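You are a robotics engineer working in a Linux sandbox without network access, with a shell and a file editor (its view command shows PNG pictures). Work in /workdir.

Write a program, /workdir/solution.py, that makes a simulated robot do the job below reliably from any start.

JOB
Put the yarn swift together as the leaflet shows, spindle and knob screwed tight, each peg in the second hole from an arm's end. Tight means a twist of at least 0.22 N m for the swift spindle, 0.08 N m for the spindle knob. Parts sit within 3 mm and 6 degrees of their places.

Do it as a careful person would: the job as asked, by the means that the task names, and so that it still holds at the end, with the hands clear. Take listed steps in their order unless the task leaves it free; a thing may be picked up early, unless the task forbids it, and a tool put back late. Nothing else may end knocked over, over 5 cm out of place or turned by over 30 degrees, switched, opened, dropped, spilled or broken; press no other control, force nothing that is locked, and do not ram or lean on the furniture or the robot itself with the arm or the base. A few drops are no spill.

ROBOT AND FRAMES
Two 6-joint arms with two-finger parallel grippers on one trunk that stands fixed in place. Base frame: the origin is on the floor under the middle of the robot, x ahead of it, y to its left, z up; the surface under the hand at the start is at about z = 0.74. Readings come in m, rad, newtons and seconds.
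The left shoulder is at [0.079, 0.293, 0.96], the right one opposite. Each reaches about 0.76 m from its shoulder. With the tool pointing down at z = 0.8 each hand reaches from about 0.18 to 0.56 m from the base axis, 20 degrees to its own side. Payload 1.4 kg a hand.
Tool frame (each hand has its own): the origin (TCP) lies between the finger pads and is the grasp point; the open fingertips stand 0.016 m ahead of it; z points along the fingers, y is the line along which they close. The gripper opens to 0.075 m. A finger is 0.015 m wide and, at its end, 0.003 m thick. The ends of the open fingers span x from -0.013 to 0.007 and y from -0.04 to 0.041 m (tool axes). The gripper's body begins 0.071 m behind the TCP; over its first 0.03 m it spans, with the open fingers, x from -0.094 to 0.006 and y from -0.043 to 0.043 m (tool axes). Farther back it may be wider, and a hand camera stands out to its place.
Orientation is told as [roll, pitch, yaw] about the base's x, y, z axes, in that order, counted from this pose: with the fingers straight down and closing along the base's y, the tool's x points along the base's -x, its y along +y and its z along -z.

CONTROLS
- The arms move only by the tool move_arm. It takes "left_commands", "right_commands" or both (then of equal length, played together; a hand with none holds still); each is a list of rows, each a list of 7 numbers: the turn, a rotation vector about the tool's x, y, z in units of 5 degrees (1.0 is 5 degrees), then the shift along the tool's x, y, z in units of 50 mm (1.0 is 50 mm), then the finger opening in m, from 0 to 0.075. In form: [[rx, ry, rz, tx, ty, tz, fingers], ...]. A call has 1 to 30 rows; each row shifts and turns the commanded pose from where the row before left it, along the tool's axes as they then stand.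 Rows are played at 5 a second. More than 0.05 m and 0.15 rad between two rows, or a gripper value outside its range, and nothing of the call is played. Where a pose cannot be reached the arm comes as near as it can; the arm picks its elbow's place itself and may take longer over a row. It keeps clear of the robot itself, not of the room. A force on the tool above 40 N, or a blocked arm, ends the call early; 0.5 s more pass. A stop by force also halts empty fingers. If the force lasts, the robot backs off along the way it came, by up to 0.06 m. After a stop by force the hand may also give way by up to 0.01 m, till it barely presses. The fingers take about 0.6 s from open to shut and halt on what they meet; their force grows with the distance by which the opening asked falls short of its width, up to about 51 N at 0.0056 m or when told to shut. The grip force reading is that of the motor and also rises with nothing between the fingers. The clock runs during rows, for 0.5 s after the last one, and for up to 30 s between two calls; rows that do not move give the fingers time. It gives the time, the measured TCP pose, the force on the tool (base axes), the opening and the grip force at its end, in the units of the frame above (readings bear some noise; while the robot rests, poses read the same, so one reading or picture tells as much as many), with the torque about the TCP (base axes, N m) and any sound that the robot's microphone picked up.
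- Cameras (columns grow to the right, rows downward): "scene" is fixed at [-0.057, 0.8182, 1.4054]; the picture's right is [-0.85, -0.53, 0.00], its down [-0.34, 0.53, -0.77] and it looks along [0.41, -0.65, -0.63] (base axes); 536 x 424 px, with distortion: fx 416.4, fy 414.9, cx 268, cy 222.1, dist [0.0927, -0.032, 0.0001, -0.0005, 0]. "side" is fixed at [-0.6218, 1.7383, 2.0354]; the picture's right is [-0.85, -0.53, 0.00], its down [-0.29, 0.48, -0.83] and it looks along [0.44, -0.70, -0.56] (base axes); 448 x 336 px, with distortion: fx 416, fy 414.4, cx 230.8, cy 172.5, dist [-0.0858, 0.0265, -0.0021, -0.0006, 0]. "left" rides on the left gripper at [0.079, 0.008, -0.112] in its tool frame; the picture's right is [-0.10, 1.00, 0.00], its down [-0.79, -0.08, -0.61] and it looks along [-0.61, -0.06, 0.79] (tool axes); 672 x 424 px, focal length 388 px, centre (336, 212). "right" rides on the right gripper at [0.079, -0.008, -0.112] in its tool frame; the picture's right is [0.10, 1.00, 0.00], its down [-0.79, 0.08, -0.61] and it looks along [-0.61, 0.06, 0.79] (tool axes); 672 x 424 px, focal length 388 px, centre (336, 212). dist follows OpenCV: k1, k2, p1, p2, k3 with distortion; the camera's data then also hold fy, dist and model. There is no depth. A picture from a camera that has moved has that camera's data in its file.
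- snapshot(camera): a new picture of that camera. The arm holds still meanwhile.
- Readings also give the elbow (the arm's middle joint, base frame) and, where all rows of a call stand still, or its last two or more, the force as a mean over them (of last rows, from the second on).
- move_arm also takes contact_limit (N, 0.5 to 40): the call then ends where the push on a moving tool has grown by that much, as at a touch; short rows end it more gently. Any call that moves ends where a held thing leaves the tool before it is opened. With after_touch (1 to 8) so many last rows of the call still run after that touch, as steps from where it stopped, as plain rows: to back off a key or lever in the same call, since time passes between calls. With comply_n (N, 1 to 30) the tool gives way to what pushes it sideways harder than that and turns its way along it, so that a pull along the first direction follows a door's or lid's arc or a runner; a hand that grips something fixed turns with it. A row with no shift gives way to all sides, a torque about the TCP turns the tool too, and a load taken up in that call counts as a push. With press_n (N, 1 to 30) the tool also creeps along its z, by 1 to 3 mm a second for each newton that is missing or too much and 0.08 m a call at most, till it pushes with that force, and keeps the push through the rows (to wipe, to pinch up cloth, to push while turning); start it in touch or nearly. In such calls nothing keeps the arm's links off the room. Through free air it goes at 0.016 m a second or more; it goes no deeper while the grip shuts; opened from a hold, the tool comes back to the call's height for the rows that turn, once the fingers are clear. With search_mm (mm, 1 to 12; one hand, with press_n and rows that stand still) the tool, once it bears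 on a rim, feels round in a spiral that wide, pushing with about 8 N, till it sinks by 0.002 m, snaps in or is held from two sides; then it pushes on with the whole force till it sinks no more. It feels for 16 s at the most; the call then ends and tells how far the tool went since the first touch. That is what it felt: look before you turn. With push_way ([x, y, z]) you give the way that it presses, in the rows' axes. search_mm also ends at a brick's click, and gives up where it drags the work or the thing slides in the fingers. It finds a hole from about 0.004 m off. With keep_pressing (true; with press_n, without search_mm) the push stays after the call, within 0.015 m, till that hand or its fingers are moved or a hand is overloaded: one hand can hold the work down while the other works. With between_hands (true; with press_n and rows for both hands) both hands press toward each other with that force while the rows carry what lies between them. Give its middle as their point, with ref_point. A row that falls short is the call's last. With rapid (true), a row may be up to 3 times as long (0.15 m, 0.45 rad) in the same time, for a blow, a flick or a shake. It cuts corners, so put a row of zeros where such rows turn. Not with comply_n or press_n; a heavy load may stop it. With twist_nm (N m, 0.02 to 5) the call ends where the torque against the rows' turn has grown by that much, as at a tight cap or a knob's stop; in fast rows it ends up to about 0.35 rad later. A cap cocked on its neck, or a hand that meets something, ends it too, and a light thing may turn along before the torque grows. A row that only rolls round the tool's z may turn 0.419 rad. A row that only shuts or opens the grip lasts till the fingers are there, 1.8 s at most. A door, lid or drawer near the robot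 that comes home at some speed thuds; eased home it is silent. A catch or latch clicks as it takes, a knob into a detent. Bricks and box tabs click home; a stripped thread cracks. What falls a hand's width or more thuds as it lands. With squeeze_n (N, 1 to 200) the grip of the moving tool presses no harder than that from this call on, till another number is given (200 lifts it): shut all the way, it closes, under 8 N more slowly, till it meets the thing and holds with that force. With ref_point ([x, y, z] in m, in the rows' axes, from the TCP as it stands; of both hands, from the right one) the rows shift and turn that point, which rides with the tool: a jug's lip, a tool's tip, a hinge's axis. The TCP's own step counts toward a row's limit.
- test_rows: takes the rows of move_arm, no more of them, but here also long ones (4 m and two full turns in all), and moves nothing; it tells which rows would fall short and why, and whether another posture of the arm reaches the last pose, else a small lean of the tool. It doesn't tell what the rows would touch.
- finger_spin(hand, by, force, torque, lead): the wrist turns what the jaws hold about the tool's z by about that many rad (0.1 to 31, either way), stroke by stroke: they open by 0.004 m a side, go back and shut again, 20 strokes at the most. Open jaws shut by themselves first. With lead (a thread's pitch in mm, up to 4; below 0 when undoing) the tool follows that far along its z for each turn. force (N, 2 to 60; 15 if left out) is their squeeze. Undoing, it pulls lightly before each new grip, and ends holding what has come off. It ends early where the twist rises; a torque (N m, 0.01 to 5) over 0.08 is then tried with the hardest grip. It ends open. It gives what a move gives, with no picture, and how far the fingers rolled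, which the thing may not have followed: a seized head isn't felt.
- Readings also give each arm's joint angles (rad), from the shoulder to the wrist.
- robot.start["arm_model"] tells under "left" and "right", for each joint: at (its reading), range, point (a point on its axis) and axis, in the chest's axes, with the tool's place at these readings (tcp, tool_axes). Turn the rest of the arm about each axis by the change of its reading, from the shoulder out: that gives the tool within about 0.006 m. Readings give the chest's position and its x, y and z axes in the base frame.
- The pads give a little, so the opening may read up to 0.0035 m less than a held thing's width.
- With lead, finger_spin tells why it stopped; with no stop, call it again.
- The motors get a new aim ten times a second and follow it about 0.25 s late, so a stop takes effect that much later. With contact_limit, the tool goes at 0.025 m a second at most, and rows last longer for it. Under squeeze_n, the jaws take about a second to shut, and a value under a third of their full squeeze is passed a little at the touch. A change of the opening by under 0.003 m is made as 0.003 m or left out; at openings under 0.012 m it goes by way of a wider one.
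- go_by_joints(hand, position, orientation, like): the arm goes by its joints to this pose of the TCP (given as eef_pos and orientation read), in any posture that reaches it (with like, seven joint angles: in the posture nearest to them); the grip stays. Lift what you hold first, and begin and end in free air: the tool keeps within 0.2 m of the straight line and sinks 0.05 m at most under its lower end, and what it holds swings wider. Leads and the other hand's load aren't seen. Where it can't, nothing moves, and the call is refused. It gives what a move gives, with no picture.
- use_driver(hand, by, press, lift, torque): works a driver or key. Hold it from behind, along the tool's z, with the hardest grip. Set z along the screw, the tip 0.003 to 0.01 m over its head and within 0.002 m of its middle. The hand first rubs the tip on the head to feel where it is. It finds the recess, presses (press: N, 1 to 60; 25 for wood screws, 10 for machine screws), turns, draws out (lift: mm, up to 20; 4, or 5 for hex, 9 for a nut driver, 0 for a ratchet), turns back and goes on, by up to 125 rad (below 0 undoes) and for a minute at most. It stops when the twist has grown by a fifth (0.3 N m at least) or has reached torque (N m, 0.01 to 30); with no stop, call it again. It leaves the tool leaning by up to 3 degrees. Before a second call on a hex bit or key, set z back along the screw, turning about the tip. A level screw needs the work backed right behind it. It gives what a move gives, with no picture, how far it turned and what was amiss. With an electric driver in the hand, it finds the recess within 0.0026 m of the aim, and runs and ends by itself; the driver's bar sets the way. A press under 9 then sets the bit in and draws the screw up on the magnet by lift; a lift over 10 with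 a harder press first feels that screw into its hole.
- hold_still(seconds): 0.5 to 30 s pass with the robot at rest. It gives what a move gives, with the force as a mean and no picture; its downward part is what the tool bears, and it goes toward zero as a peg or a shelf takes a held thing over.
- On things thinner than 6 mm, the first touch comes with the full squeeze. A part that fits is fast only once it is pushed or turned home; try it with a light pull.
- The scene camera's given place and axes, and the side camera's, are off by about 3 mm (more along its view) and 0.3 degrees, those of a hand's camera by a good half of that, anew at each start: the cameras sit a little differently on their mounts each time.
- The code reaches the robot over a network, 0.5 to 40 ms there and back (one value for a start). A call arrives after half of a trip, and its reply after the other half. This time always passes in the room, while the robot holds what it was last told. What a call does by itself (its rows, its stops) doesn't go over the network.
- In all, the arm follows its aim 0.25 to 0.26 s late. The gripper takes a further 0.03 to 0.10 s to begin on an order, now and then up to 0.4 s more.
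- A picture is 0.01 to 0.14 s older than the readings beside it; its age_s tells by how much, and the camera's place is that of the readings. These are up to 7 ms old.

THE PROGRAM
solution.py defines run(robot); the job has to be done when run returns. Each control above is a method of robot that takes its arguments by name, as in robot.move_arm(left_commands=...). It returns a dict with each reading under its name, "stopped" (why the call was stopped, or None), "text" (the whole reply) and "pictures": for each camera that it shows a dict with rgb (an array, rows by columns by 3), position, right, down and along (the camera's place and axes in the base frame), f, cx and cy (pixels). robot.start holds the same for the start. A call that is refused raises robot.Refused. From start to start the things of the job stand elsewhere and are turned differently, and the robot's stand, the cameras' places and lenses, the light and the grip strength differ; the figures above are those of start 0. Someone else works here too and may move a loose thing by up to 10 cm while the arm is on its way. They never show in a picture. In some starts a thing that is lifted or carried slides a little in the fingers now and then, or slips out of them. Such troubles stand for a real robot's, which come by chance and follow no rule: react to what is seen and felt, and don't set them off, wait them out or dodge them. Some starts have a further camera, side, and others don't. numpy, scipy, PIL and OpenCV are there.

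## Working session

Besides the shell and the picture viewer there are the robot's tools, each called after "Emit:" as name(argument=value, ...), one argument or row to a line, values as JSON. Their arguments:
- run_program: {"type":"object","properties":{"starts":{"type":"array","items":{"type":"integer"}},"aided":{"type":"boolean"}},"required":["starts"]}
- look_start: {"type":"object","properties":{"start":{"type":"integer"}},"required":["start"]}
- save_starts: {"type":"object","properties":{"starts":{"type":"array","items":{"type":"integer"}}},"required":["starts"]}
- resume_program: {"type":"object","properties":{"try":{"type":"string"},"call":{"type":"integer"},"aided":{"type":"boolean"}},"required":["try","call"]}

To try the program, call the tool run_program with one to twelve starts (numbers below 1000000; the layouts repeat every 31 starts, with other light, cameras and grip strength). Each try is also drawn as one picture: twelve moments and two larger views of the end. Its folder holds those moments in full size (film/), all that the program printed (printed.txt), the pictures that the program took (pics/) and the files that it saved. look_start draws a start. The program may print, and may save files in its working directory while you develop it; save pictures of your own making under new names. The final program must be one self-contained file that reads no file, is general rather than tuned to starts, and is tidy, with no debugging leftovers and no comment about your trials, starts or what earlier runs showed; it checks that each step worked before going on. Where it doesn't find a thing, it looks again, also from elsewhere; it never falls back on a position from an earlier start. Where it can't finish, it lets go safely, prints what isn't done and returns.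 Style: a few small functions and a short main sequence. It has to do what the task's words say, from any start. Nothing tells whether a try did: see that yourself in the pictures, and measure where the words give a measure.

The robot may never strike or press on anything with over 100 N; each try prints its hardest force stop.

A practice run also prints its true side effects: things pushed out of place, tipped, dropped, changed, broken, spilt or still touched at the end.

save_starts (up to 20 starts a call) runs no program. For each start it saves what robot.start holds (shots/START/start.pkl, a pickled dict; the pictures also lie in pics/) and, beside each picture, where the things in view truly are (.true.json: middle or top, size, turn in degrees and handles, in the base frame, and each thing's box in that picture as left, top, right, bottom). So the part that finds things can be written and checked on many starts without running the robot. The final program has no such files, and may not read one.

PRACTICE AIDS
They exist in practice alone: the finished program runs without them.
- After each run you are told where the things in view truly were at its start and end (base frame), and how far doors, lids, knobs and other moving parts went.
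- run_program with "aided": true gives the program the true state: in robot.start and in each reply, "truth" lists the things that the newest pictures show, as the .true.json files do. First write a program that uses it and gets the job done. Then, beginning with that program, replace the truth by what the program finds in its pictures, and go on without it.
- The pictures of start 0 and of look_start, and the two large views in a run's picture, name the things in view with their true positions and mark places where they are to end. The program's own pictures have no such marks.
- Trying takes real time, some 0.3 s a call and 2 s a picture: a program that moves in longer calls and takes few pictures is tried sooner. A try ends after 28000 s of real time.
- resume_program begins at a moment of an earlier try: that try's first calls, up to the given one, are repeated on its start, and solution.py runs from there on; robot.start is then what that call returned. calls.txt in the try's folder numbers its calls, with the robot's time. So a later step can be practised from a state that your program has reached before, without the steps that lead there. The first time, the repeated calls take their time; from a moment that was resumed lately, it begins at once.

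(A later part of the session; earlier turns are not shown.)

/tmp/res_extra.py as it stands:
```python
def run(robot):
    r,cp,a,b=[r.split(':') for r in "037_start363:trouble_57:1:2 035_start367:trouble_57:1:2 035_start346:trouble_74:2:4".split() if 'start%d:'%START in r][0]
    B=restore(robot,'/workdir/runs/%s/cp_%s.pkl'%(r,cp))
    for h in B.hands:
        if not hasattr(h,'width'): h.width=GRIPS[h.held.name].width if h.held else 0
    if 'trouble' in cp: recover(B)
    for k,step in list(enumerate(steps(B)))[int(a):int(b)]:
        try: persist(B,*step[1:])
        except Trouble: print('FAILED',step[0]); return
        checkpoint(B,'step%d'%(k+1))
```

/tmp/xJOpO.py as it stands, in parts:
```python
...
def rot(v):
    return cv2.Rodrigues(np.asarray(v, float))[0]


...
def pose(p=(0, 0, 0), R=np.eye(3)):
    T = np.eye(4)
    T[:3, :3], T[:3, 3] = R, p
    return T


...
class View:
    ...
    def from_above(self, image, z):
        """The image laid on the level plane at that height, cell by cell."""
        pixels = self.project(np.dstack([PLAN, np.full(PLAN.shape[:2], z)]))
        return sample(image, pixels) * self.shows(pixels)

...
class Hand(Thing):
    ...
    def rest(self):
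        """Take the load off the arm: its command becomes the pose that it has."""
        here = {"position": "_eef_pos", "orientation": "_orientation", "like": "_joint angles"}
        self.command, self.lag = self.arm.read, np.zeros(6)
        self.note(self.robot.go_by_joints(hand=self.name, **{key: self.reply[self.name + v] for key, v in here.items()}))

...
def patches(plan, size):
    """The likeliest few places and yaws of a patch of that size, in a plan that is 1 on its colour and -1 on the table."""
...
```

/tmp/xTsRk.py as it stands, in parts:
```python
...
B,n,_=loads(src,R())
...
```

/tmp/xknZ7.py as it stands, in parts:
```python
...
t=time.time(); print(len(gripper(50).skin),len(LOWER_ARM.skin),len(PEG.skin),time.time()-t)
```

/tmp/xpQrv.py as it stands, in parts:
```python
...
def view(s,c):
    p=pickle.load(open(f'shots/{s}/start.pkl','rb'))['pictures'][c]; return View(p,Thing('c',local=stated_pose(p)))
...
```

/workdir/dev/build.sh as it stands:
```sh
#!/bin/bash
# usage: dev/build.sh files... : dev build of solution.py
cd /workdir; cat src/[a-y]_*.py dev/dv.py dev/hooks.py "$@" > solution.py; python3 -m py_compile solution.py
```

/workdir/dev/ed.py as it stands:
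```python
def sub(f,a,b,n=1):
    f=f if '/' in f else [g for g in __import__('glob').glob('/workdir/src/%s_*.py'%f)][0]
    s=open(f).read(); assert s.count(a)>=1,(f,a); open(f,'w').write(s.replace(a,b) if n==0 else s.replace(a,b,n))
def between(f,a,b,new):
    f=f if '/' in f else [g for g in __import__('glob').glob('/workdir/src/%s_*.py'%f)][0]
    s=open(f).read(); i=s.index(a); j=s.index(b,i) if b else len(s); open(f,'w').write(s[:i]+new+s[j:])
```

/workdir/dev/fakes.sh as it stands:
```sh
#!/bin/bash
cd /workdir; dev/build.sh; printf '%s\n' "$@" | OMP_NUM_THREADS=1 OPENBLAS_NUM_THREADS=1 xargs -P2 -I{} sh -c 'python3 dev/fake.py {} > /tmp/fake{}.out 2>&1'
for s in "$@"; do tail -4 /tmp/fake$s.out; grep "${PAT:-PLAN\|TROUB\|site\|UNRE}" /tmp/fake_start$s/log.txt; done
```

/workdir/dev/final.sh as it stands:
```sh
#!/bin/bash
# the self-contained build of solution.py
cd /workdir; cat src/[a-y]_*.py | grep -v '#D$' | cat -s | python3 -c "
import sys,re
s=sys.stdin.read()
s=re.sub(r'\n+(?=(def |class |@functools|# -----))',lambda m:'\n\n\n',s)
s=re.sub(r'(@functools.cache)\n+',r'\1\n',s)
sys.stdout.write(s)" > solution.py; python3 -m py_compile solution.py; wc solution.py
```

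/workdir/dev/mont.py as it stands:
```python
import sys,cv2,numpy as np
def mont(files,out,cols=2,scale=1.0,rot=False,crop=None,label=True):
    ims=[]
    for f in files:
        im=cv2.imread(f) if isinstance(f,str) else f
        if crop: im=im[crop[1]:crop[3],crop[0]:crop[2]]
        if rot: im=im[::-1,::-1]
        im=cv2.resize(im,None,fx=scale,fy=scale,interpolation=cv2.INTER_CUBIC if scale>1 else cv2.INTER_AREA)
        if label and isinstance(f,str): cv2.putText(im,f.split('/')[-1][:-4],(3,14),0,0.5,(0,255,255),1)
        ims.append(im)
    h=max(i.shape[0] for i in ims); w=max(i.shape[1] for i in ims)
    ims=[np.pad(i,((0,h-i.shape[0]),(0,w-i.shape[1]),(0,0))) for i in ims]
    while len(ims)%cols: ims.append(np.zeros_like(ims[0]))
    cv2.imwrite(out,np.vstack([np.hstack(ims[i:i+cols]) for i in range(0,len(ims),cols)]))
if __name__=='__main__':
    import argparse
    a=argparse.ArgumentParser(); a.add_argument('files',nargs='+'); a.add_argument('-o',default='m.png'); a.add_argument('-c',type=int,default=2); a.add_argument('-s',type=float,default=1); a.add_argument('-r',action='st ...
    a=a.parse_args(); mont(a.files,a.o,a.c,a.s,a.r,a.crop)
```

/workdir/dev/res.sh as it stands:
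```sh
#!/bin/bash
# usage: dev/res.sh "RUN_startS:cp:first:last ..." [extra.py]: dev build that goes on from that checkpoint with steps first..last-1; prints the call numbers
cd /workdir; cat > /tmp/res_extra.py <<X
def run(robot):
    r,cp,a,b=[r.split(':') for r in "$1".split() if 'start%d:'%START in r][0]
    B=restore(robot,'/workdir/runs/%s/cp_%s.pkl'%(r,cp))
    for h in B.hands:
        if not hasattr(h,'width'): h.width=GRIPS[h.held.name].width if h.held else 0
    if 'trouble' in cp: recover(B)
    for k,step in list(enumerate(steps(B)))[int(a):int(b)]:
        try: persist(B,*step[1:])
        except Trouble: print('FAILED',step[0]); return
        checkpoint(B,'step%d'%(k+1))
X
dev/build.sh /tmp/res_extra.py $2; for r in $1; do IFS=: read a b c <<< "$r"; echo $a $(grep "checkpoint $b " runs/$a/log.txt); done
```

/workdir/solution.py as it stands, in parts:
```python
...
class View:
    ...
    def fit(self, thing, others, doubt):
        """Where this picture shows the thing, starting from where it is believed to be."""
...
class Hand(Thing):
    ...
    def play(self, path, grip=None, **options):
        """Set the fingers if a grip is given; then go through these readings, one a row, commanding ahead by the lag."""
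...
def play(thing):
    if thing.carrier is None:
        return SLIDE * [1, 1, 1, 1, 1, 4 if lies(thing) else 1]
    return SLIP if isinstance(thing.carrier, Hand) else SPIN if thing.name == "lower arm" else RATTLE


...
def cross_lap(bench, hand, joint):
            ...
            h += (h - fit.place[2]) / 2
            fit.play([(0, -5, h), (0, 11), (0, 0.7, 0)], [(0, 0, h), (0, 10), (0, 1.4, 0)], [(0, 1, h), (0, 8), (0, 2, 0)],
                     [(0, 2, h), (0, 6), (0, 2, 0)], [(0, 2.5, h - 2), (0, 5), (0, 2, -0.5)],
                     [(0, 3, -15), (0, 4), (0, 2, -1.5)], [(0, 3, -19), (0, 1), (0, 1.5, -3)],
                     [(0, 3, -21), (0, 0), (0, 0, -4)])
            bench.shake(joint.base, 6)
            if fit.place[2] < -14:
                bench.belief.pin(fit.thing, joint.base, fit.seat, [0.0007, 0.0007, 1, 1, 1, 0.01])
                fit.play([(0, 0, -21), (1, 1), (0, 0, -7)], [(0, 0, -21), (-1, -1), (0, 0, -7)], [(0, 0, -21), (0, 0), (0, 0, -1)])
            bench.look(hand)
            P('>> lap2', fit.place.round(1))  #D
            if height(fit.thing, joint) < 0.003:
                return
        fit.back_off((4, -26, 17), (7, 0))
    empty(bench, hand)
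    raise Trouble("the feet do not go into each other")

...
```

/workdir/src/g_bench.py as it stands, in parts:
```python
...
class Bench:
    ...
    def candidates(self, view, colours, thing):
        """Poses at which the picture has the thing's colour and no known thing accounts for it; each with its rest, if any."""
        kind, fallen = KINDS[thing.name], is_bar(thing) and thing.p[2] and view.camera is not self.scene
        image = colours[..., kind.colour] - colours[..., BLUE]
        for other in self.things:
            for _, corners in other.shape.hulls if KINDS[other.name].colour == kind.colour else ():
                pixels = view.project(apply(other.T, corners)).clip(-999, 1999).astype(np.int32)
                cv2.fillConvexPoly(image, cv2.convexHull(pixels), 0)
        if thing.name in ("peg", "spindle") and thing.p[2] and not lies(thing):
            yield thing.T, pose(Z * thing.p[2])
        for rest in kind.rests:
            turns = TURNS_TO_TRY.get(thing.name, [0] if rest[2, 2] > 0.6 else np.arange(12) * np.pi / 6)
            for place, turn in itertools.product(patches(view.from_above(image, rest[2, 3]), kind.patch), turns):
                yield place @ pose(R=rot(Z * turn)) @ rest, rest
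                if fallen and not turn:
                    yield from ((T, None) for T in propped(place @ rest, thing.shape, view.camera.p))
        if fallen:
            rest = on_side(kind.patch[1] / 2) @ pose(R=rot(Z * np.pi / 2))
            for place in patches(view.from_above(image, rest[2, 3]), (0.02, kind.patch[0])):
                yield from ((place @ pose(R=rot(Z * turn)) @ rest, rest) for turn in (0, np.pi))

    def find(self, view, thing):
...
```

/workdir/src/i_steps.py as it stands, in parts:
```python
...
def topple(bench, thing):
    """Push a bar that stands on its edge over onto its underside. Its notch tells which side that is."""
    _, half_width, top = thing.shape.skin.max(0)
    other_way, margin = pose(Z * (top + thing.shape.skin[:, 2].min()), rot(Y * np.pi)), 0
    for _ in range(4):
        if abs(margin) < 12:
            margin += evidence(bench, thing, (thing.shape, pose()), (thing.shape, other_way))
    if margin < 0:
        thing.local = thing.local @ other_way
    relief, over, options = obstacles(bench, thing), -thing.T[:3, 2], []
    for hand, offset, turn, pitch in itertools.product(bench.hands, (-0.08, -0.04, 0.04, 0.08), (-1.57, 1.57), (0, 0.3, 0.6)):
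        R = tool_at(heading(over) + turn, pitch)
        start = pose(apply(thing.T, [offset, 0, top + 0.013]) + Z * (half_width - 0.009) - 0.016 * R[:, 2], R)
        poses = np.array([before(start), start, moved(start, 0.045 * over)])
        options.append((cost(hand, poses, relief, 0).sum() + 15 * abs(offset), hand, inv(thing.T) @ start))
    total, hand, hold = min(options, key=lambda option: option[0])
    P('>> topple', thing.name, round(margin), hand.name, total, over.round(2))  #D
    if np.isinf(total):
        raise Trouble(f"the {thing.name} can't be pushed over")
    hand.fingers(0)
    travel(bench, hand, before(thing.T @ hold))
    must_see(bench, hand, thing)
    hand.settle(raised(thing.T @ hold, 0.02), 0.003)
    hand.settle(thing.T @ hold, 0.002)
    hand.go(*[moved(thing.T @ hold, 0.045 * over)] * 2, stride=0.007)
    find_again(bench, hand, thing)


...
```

View /workdir/m.png

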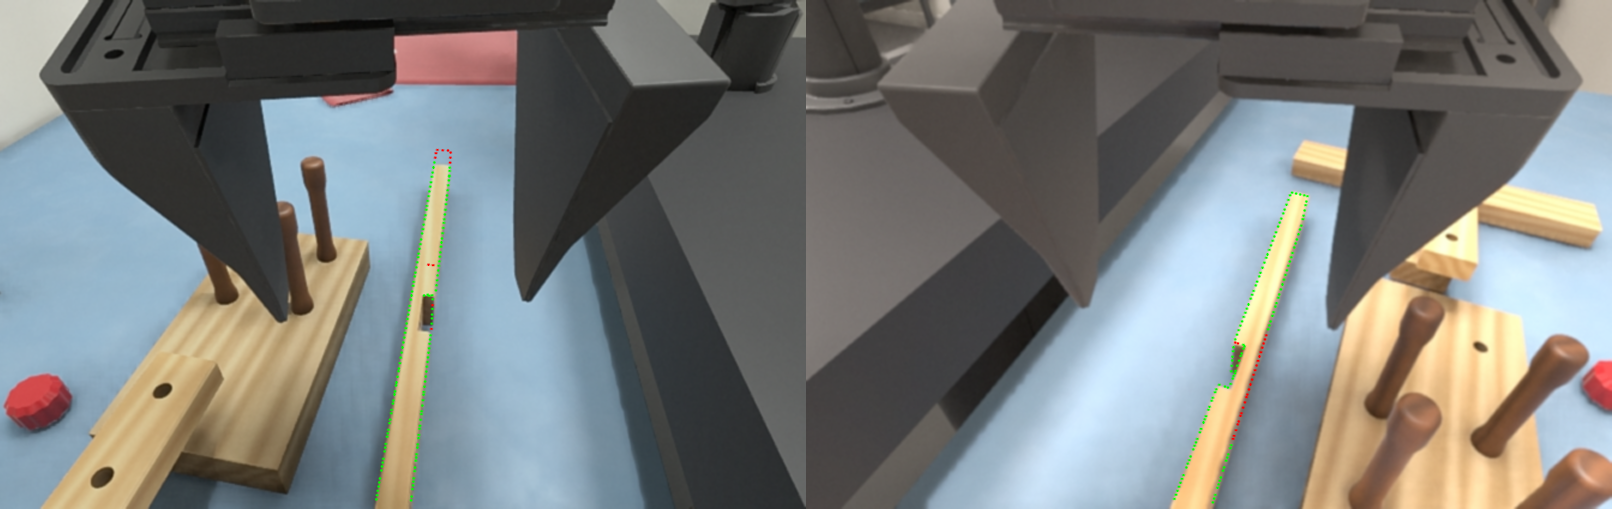

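```bash
cd /workdir; PYTHONPATH=dev python3 - <<'E'
from ed import *
sub('g','''            for place in patches(view.from_above(image, rest[2, 3]), (0.02, kind.patch[0])):
                yield from ((place @ pose(R=rot(Z * turn)) @ rest, rest) for turn in (0, np.pi))
''','''            places = patches(view.from_above(image, rest[2, 3]), (0.02, kind.patch[0]))
            for place, slide, turn in itertools.product(places, (0, -0.028, 0.028), (0, np.pi)):
                yield place @ pose(Y * slide, rot(Z * turn)) @ rest, rest
''')
sub('i','rot(Y * np.pi)), 0\n','rot(Y * np.pi)), 5\n')
E
dev/res.sh "042_start403:trouble_287:6:8 042_start408:step1:1:2 042_start412:step1:1:2 042_start396:step1:1:2"
```

```text
042_start403 == checkpoint trouble_287 call 287 t 382
042_start408 == checkpoint step1 call 40 t 88
042_start412 == checkpoint step1 call 28 t 54
042_start396 == checkpoint step1 call 66 t 148
```

Emit:
resume_program(
  try="042_start403",
  call=287,
  aided=true,
)

```text
start 403: the program ran to its end; ended at 485 s after 70 calls; force stops 0; side effects: none; picture: runs/043_start403/film.png
truly, at the start (base frame, m): lower swift foot middle [0.457, 0.128, 0.752], turned -178.0 degrees; upper swift foot middle [0.398, 0.408, 0.752], turned 114.0 degrees; bearing ring middle [0.365, 0.225, 0.745], turned 70.0 degrees; swift arm middle [0.223, 0.357, 0.748], turned 88.0 degrees; swift arm middle [0.238, -0.128, 0.748], turned -103.0 degrees; yarn peg middle [0.376, -0.072, 0.805], turned -92.0 degrees; yarn peg middle [0.432, -0.074, 0.805], turned -92.0 degrees; yarn peg middle [0.374, -0.127, 0.805], turned -92.0 degrees; yarn peg middle [0.43, -0.129, 0.805], turned -92.0 degrees; swift spindle middle [0.435, -0.004, 0.795], turned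 -92.0 degrees; spindle knob middle [0.522, 0.011, 0.751], turned -37.0 degrees; peg block middle [0.404, -0.058, 0.755], turned -92.0 degrees; red t-shirt middle [0.395, -0.719, 0.742], its own corners (two of the hem, then the upper outer ends) [[0.178, -0.587, 0.742], [0.204, -0.887, 0.743], [0.516, -0.94, 0.743], [0.476, -0.481, 0.743]], the middle of its top edge [0.575, -0.704, 0.742], 100% lying open
truly, at the end (base frame, m): lower swift foot middle [0.41, 0.213, 0.752], turned 176.0 degrees; upper swift foot middle [0.41, 0.213, 0.752], turned 87.0 degrees; bearing ring middle [0.41, 0.213, 0.801], turned 62.0 degrees; swift arm middle [0.41, 0.213, 0.814], turned -94.0 degrees; swift arm middle [0.41, 0.213, 0.814], turned -4.0 degrees; yarn peg middle [0.376, -0.072, 0.805], turned -92.0 degrees; yarn peg middle [0.432, -0.074, 0.805], turned -93.0 degrees; yarn peg middle [0.374, -0.127, 0.805], turned -92.0 degrees; yarn peg middle [0.43, -0.129, 0.805], turned -92.0 degrees; swift spindle middle [0.41, 0.213, 0.789], turned -42.0 degrees; spindle knob middle [0.41, 0.213, 0.842], turned -120.0 degrees; peg block middle [0.404, -0.058, 0.755], turned -92.0 degrees; leaflet middle [0.734, 0.13, 0.873], turned -90.0 degrees; red t-shirt middle [0.395, -0.719, 0.742], its own corners (two of the hem, then the upper outer ends) [[0.178, -0.587, 0.742], [0.204, -0.887, 0.743], [0.516, -0.94, 0.743], [0.476, -0.481, 0.743]], the middle of its top edge [0.575, -0.704, 0.742], 100% lying open
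```

Emit:
resume_program(
  try="042_start408",
  call=40,
  aided=true,
)

```text
start 408: the program ran to its end; ended at 111 s after 20 calls; force stops 0; side effects: none; picture: runs/044_start408/film.png
truly, at the start (base frame, m): lower swift foot middle [0.519, 0.373, 0.752], turned -69.0 degrees; upper swift foot middle [0.396, 0.479, 0.752], turned -94.0 degrees; bearing ring middle [0.313, 0.179, 0.745], turned -167.0 degrees; swift arm middle [0.242, 0.496, 0.748], turned 71.0 degrees; swift arm middle [0.244, 0.031, 0.748], turned -94.0 degrees; yarn peg middle [0.392, -0.071, 0.805], turned -72.0 degrees; yarn peg middle [0.445, -0.054, 0.805], turned -72.0 degrees; yarn peg middle [0.409, -0.124, 0.805], turned -72.0 degrees; yarn peg middle [0.462, -0.107, 0.805], turned -72.0 degrees; swift spindle middle [0.45, 0.035, 0.795], turned -176.0 degrees; spindle knob middle [0.432, 0.096, 0.751], turned 49.0 degrees; red t-shirt middle [0.395, -0.569, 0.742], its own corners (two of the hem, then the upper outer ends) [[0.178, -0.437, 0.742], [0.204, -0.737, 0.743], [0.516, -0.79, 0.743], [0.476, -0.331, 0.743]], the middle of its top edge [0.574, -0.554, 0.742], 100% lying open; peg block middle [0.414, -0.049, 0.755], turned -72.0 degrees; leaflet middle [0.709, 0.284, 0.873], turned -90.0 degrees
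truly, at the end (base frame, m): lower swift foot middle [0.43, 0.237, 0.752], turned 165.0 degrees; upper swift foot middle [0.43, 0.238, 0.752], turned -105.0 degrees; bearing ring middle [0.313, 0.179, 0.745], turned -167.0 degrees; swift arm middle [0.242, 0.496, 0.748], turned 71.0 degrees; swift arm middle [0.244, 0.031, 0.748], turned -94.0 degrees; yarn peg middle [0.392, -0.071, 0.805], turned -72.0 degrees; yarn peg middle [0.445, -0.054, 0.805], turned -72.0 degrees; yarn peg middle [0.409, -0.124, 0.805], turned -72.0 degrees; yarn peg middle [0.462, -0.107, 0.805], turned -72.0 degrees; swift spindle middle [0.45, 0.035, 0.795], turned -176.0 degrees; spindle knob middle [0.496, 0.097, 0.752], turned 50.0 degrees; leaflet middle [0.709, 0.284, 0.873], turned -90.0 degrees; red t-shirt middle [0.395, -0.569, 0.742], its own corners (two of the hem, then the upper outer ends) [[0.178, -0.437, 0.742], [0.204, -0.737, 0.743], [0.516, -0.79, 0.743], [0.476, -0.331, 0.743]], the middle of its top edge [0.574, -0.554, 0.742], 100% lying open; peg block middle [0.414, -0.049, 0.755], turned -72.0 degrees
```

Emit:
resume_program(
  try="042_start412",
  call=28,
  aided=true,
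)

```text
start 412: the program ran to its end; ended at 85 s after 28 calls; force stops 0; side effects: none; picture: runs/045_start412/film.png
truly, at the start (base frame, m): lower swift foot middle [0.393, 0.269, 0.752], turned 0.0 degrees; upper swift foot middle [0.446, 0.546, 0.752], turned -105.0 degrees; bearing ring middle [0.34, -0.11, 0.745], turned -61.0 degrees; swift arm middle [0.259, 0.524, 0.748], turned 70.0 degrees; swift arm middle [0.261, 0.011, 0.748], turned -87.0 degrees; yarn peg middle [0.464, -0.044, 0.805], turned -80.0 degrees; yarn peg middle [0.519, -0.034, 0.805], turned -80.0 degrees; yarn peg middle [0.473, -0.098, 0.805], turned -80.0 degrees; yarn peg middle [0.529, -0.088, 0.805], turned -80.0 degrees; swift spindle middle [0.471, 0.131, 0.757], turned 28.0 degrees; spindle knob middle [0.507, 0.21, 0.751], turned 6.0 degrees; red t-shirt middle [0.395, -0.569, 0.742], its own corners (two of the hem, then the upper outer ends) [[0.178, -0.437, 0.742], [0.204, -0.737, 0.743], [0.516, -0.79, 0.743], [0.476, -0.331, 0.743]], the middle of its top edge [0.574, -0.554, 0.742], 100% lying open; peg block middle [0.489, -0.024, 0.755], turned -80.0 degrees; leaflet middle [0.7, 0.315, 0.873], turned -94.0 degrees
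truly, at the end (base frame, m): lower swift foot middle [0.397, 0.293, 0.752], turned 2.0 degrees; upper swift foot middle [0.397, 0.293, 0.752], turned -88.0 degrees; bearing ring middle [0.34, -0.11, 0.745], turned -61.0 degrees; swift arm middle [0.259, 0.524, 0.748], turned 70.0 degrees; swift arm middle [0.261, 0.011, 0.748], turned -87.0 degrees; yarn peg middle [0.464, -0.044, 0.805], turned -80.0 degrees; yarn peg middle [0.519, -0.034, 0.805], turned -80.0 degrees; yarn peg middle [0.473, -0.098, 0.805], turned -80.0 degrees; yarn peg middle [0.529, -0.088, 0.805], turned -80.0 degrees; swift spindle middle [0.471, 0.131, 0.757], turned 28.0 degrees; spindle knob middle [0.507, 0.21, 0.751], turned 6.0 degrees; leaflet middle [0.7, 0.315, 0.873], turned -94.0 degrees; red t-shirt middle [0.395, -0.569, 0.742], its own corners (two of the hem, then the upper outer ends) [[0.178, -0.437, 0.742], [0.204, -0.737, 0.743], [0.516, -0.79, 0.743], [0.476, -0.331, 0.743]], the middle of its top edge [0.574, -0.554, 0.742], 100% lying open; peg block middle [0.489, -0.024, 0.755], turned -80.0 degrees
```

```bash
cd /workdir; sed -n 1,45p runs/043_start403/log.txt | grep -v "cand" | cut -c1-150; grep -h "lap\|TROUB" runs/044_start408/log.txt runs/045_start412/log.txt
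```

```text
   #288 382.9s l 4r  [0.2965, -0.0134, 0.9474] F [-0.3, 0.0, -1.3] M [-0.03, -0.04, 0.03] g 0.0000 30 
   #289 384.5s l 4r  [0.2853, 0.0283, 0.9154] F [0.3, -0.9, 0.0] M [0.01, 0.0, -0.05] g 0.0750 0 
 look 0 left block(1,1,-0|0.2) Larm peg knob peg peg
   found upper arm [0.296, -0.074, 0.756] lying
   #291 387.7s l 4r  [0.2941, -0.0029, 0.9306] F [1.0, -0.3, 0.8] M [0.01, -0.01, 0.02] g 0.0750 0 
 look 1 left block Uarm Larm peg peg knob peg
>> twins upper arm [(np.float64(0.98), 141), (np.float64(0.89), 147)]
>> topple upper arm 16 right 0.8833683891674651 [-1.   -0.02  0.  ]
   #293 389.4s r 1r  [0.1716, -0.5565, 0.951] F [0.3, -1.0, -0.4] M [-0.02, -0.03, -0.02] g 0.0000 40 
   #294 395.1s l 24r  [0.1699, 0.5666, 0.9541] F [1.1, 1.4, 0.2] M [-0.01, 0.0, 0.0] g 0.0750 0 
   #295 401.1s r 25r  [0.3079, -0.0447, 0.8329] F [0.9, 0.3, 1.1] M [-0.01, 0.01, 0.03] g 0.0000 39 
 look 2 right block(0,-0,1|0.2) peg Larm Ufoot Uarm Lfoot peg
   #297 402.5s r 2r  [0.3105, -0.0441, 0.7996] F [-0.5, 0.1, 0.7] M [0.04, -0.02, -0.03] g 0.0000 40 
   #298 403.2s r 1r  [0.3102, -0.0454, 0.7801] F [-0.1, -0.7, 0.0] M [-0.02, -0.02, 0.06] g 0.0000 38 
   #299 405.3s r 8r  [0.2674, -0.052, 0.7768] F [1.9, 1.3, -0.8] M [0.01, 0.02, 0.03] g 0.0000 40 
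   #300 406.9s r 5r  [0.2679, -0.055, 0.8305] F [-0.5, 0.0, -0.9] M [0.02, 0.0, -0.02] g 0.0000 39 
   #301 408.8s r 6r  [0.2958, -0.1437, 0.9249] F [1.4, 0.4, -0.3] M [0.0, 0.02, -0.01] g 0.0746 0 
 look 3 right block(0,-2,-0|0.2) peg peg peg knob Ufoot peg
   found upper arm [0.264, -0.073, 0.748] 
PLAN upper arm 1.5 left [0.   0.3  0.04 0.03 0.  ]
   #303 418.2s r 22r  [0.1722, -0.5555, 0.9504] F [0.3, -0.5, -0.8] M [-0.01, 0.0, 0.03] g 0.0746 0 
   #304 424.8s l 28r  [0.2602, -0.1205, 0.8185] F [-0.5, -0.3, 0.5] M [0.03, 0.05, 0.04] g 0.0520 0 
 look 4 left Uarm(1,-1,-0|0.1) block(-0,0,-1|0.2) peg peg
   #306 425.9s l 2r  [0.2602, -0.1252, 0.7899] F [-0.9, 2.0, 1.4] M [0.04, 0.04, -0.04] g 0.0520 0 
   #307 426.6s l 1r  [0.2607, -0.1307, 0.7941] F [-0.4, 1.7, -0.4] M [-0.05, -0.02, -0.01] g 0.0520 0 
   #308 427.5s l 2r  [0.2605, -0.1317, 0.7743] F [1.7, -2.3, -0.6] M [0.07, 0.02, -0.02] g 0.0520 0 
 look 5 left Uarm(-1,-1,0|0.2) block peg
   #310 428.4s l 1r  [0.2588, -0.1297, 0.7651] F [0.7, -0.9, 0.4] M [0.08, 0.01, -0.04] g 0.0520 0 
   #311 429.6s l 1r  [0.2589, -0.1294, 0.7639] F [-0.5, 1.6, 2.3] M [-0.07, 0.05, -0.02] g 0.0316 51 
   #312 431.0s l 4r  [0.2564, -0.1238, 0.7855] F [-0.9, 0.2, -1.5] M [-0.09, -0.02, 0.01] g 0.0316 51 
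 look 6 left Uarm block peg
>> fit upper arm left 0.3 [0.21 0.52 1.78 0.51 1.58 0.12]
   #314 436.9s l 25r  [0.4513, 0.182, 0.8643] F [0.3, -0.7, -0.2] M [-0.01, -0.02, 0.0] g 0.0316 52 
 look 7 left Larm(-1,1,-1|0.2) Uarm(0,-0,-4|3.3) Lfoot block(0,0,-1|0.1) Ufoot. spindle knob ring.
   #316 438.8s l 3r  [0.4516, 0.2114, 0.8531] F [-0.8, 0.1, -0.8] M [0.0, 0.0, 0.02] g 0.0316 51 
 look 8 left Larm Lfoot. Uarm Ufoot. spindle. knob ring. block
>> lap1 -10 [-0.4 -9.6 -5.7]
>> lap2 [ -0.1   0.5 -19.7]
>> lap1 -10 [-3.1 -9.2 -6.5]
>> lap2 [ -1.9   0.2 -11.1]
>> lap1 -8.5 [-0.8 -7.6 -7.7]
>> lap2 [  0.8  -0.1 -21.1]
```

```bash
cd /workdir; cat > dev/drops.py <<'E'
import re,glob,collections
R=collections.defaultdict(list);N=0;seen=set()
for f in sorted(glob.glob('runs/*_start*/log.txt')):
    L=open(f).read().split('\n'); part=None; s=f.split('start')[1][:-8]
    N+=any('checkpoint survey' in l for l in L)
    for i,l in enumerate(L):
        m=re.match(r'PLAN (?:relay )?([a-z ]+?) [\di]',l)
        if m: part=m[1]
        m=re.match(r'   #\d+ \S+ . \S+ +\[(.*?)\].*left the tool',l)
        if m:
            z=float(m[1].split(',')[2]); fo=[x for x in L[i:i+150] if x.startswith('   found')]
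            if (s,part,round(z,2)) in seen: continue
            seen.add((s,part,round(z,2)))
            R[part].append('%s:%s z%.2f->%s'%(f[5:8],s,z,(fo[0].split(',')[-1].replace(']','').strip() if fo else '?')))
print(N)
for k,v in R.items(): print(k,len(v),'; '.join(v))
E
python3 dev/drops.py
```

```text
95
lower arm 8 013:13 z0.89->?; 026:30 z0.86->0.748; 026:8 z0.79->0.748; 028:20 z0.79->0.748; 035:363 z0.94->0.748; 041:386 z0.78->0.748; 041:397 z0.84->0.749; 042:396 z0.79->0.748
spindle 2 024:17 z0.84->0.757 lying; 035:346 z0.82->?
peg 1 025:27 z0.89->0.748 lying
upper foot 7 026:20 z0.82->0.752; 034:312 z0.81->0.752; 035:367 z0.82->0.752; 037:363 z0.82->0.752; 041:386 z0.82->0.752; 041:397 z0.79->0.752; 042:408 z0.79->0.752
upper arm 3 034:312 z0.80->0.748; 042:403 z0.91->?; 042:415 z0.79->0.748
lower foot 2 034:322 z0.79->0.752; 041:376 z0.79->0.752
```

```bash
cd /workdir; rm -rf bak/src_046; cp -r src bak/src_046; PAT='TROUB\|UNRE' timeout 400 dev/fakes.sh 0 4 9 13 19 24 2>&1 | cut -c1-150; dev/final.sh; cp solution.py bak/solution_046.py; awk 'length>130{print FILENAME": "FNR": "length}' solution.py; grep -n "P(\|NOTE\|checkpoint\|open(\|truth\|#D\|TODO" solution.py; python3 - <<'E'
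import ast,re
s=open('/workdir/solution.py').read(); t=ast.parse(s)
names=[n.name for n in ast.walk(t) if isinstance(n,(ast.FunctionDef,ast.ClassDef))]+[x.id for n in t.body if isinstance(n,ast.Assign) for tg in n.targets for x in ast.walk(tg) if isinstance(x,ast.Name)]
print('unused',[n for n in set(names) if len(re.findall(r'\b'+n+r'\b',s))<2])
E
head -30 solution.py; grep -n "#" solution.py | grep -v -- "-----" | cut -c1-150
```

```text
The yarn swift is together.
0 robot 562 s, cpu 19 s
The yarn swift is together.
4 robot 589 s, cpu 20 s
The yarn swift is together.
9 robot 580 s, cpu 23 s
The yarn swift is together.
13 robot 601 s, cpu 22 s
The yarn swift is together.
19 robot 618 s, cpu 30 s
The yarn swift is together.
24 robot 603 s, cpu 24 s
  2292  13966 110441 solution.py
solution.py: 1959: 131
unused []
"""Assembles the yarn swift: feet, spindle, ring, arms, knob and pegs, in the leaflet's order.

The joints read some degrees off, so every grasp and every fit is aimed by the hand's own camera:
models of the parts are fitted to the edges in its picture, and the hand moves by what they show.
"""
import contextlib
import copy
import functools
import itertools
from typing import NamedTuple

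import cv2
import numpy as np
from scipy.linalg import block_diag, eigh
from scipy.spatial import ConvexHull
from scipy.spatial.transform import Rotation


# ---------------------------------------------------------------- poses

X, Y, Z = np.eye(3)
DOWN = np.diag([-1.0, 1.0, -1.0])
TABLE = 0.74
RANDOM = np.random.default_rng(0)


def unit(v):
    v = np.asarray(v, float)
    return v / np.maximum(np.linalg.norm(v, axis=-1, keepdims=True), 1e-12)

246:FINGER_OUTLINE = [  # mm, in the left hand's tool frame, fully open
644:BUMP = 11.0  # N, more than the joints' friction shows in free air
810:    patch: tuple  # its length and width
811:    rests: tuple  # the poses in which the thing may be, with the patch's middle over the origin
834:# How things tend to move on their carriers: on the table, in the fingers, on their seats, and the arms on the ring.
1133:    depth: float  # how far ahead of the TCP the fingers pinch it
1134:    floor: float  # the fingertips stay above this z of the part
1135:    pitch: float  # the lean of the hand that shows its fit best
1136:    steep: float  # beyond this lean the camera shows its fit poorly
1137:    aim: float = 0.0  # mm by which its hole lies farther ahead than the camera makes it seem
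1138:    offsets: tuple = (0.0,)  # places along a bar
1139:    necks: tuple = ()  # other places along its axis, with their widths
1557:# Half sizes of the rectangles about the site, along the lower foot and across it, that a waiting part has to keep out of.
1791:    entry: float  # how far above its seat the part begins to engage
1792:    mouth: float = 0.0  # where on the part's axis that happens
1794:    rest: float = 0.0  # how far above its seat it stays until it is screwed down
```

```bash
cd /workdir; sed -n 1959p solution.py; PYTHONPATH=dev python3 - <<'E'
from ed import *
sub('j','''                fit.play([(0, 0, -21), (1, 1), (0, 0, -7)], [(0, 0, -21), (-1, -1), (0, 0, -7)], [(0, 0, -21), (0, 0), (0, 0, -1)])''',
'''                fit.play(*[[(0, 0, -21), (lean, lean), (0, 0, -push)] for lean, push in ((1, 7), (-1, 7), (0, 1))])''')
E
PAT='TROUB\|UNRE' dev/fakes.sh 2 7; dev/final.sh; rm -rf bak/src_046; cp -r src bak/src_046; cp solution.py bak/solution_046.py; md5sum solution.py
```

```text
                fit.play([(0, 0, -21), (1, 1), (0, 0, -7)], [(0, 0, -21), (-1, -1), (0, 0, -7)], [(0, 0, -21), (0, 0), (0, 0, -1)])
The yarn swift is together.
2 robot 599 s, cpu 20 s
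The yarn swift is together.
7 robot 575 s, cpu 24 s
  2292  13960 110425 solution.py
d30a78ee7d70b42bd52c258467faafd7  solution.py
```

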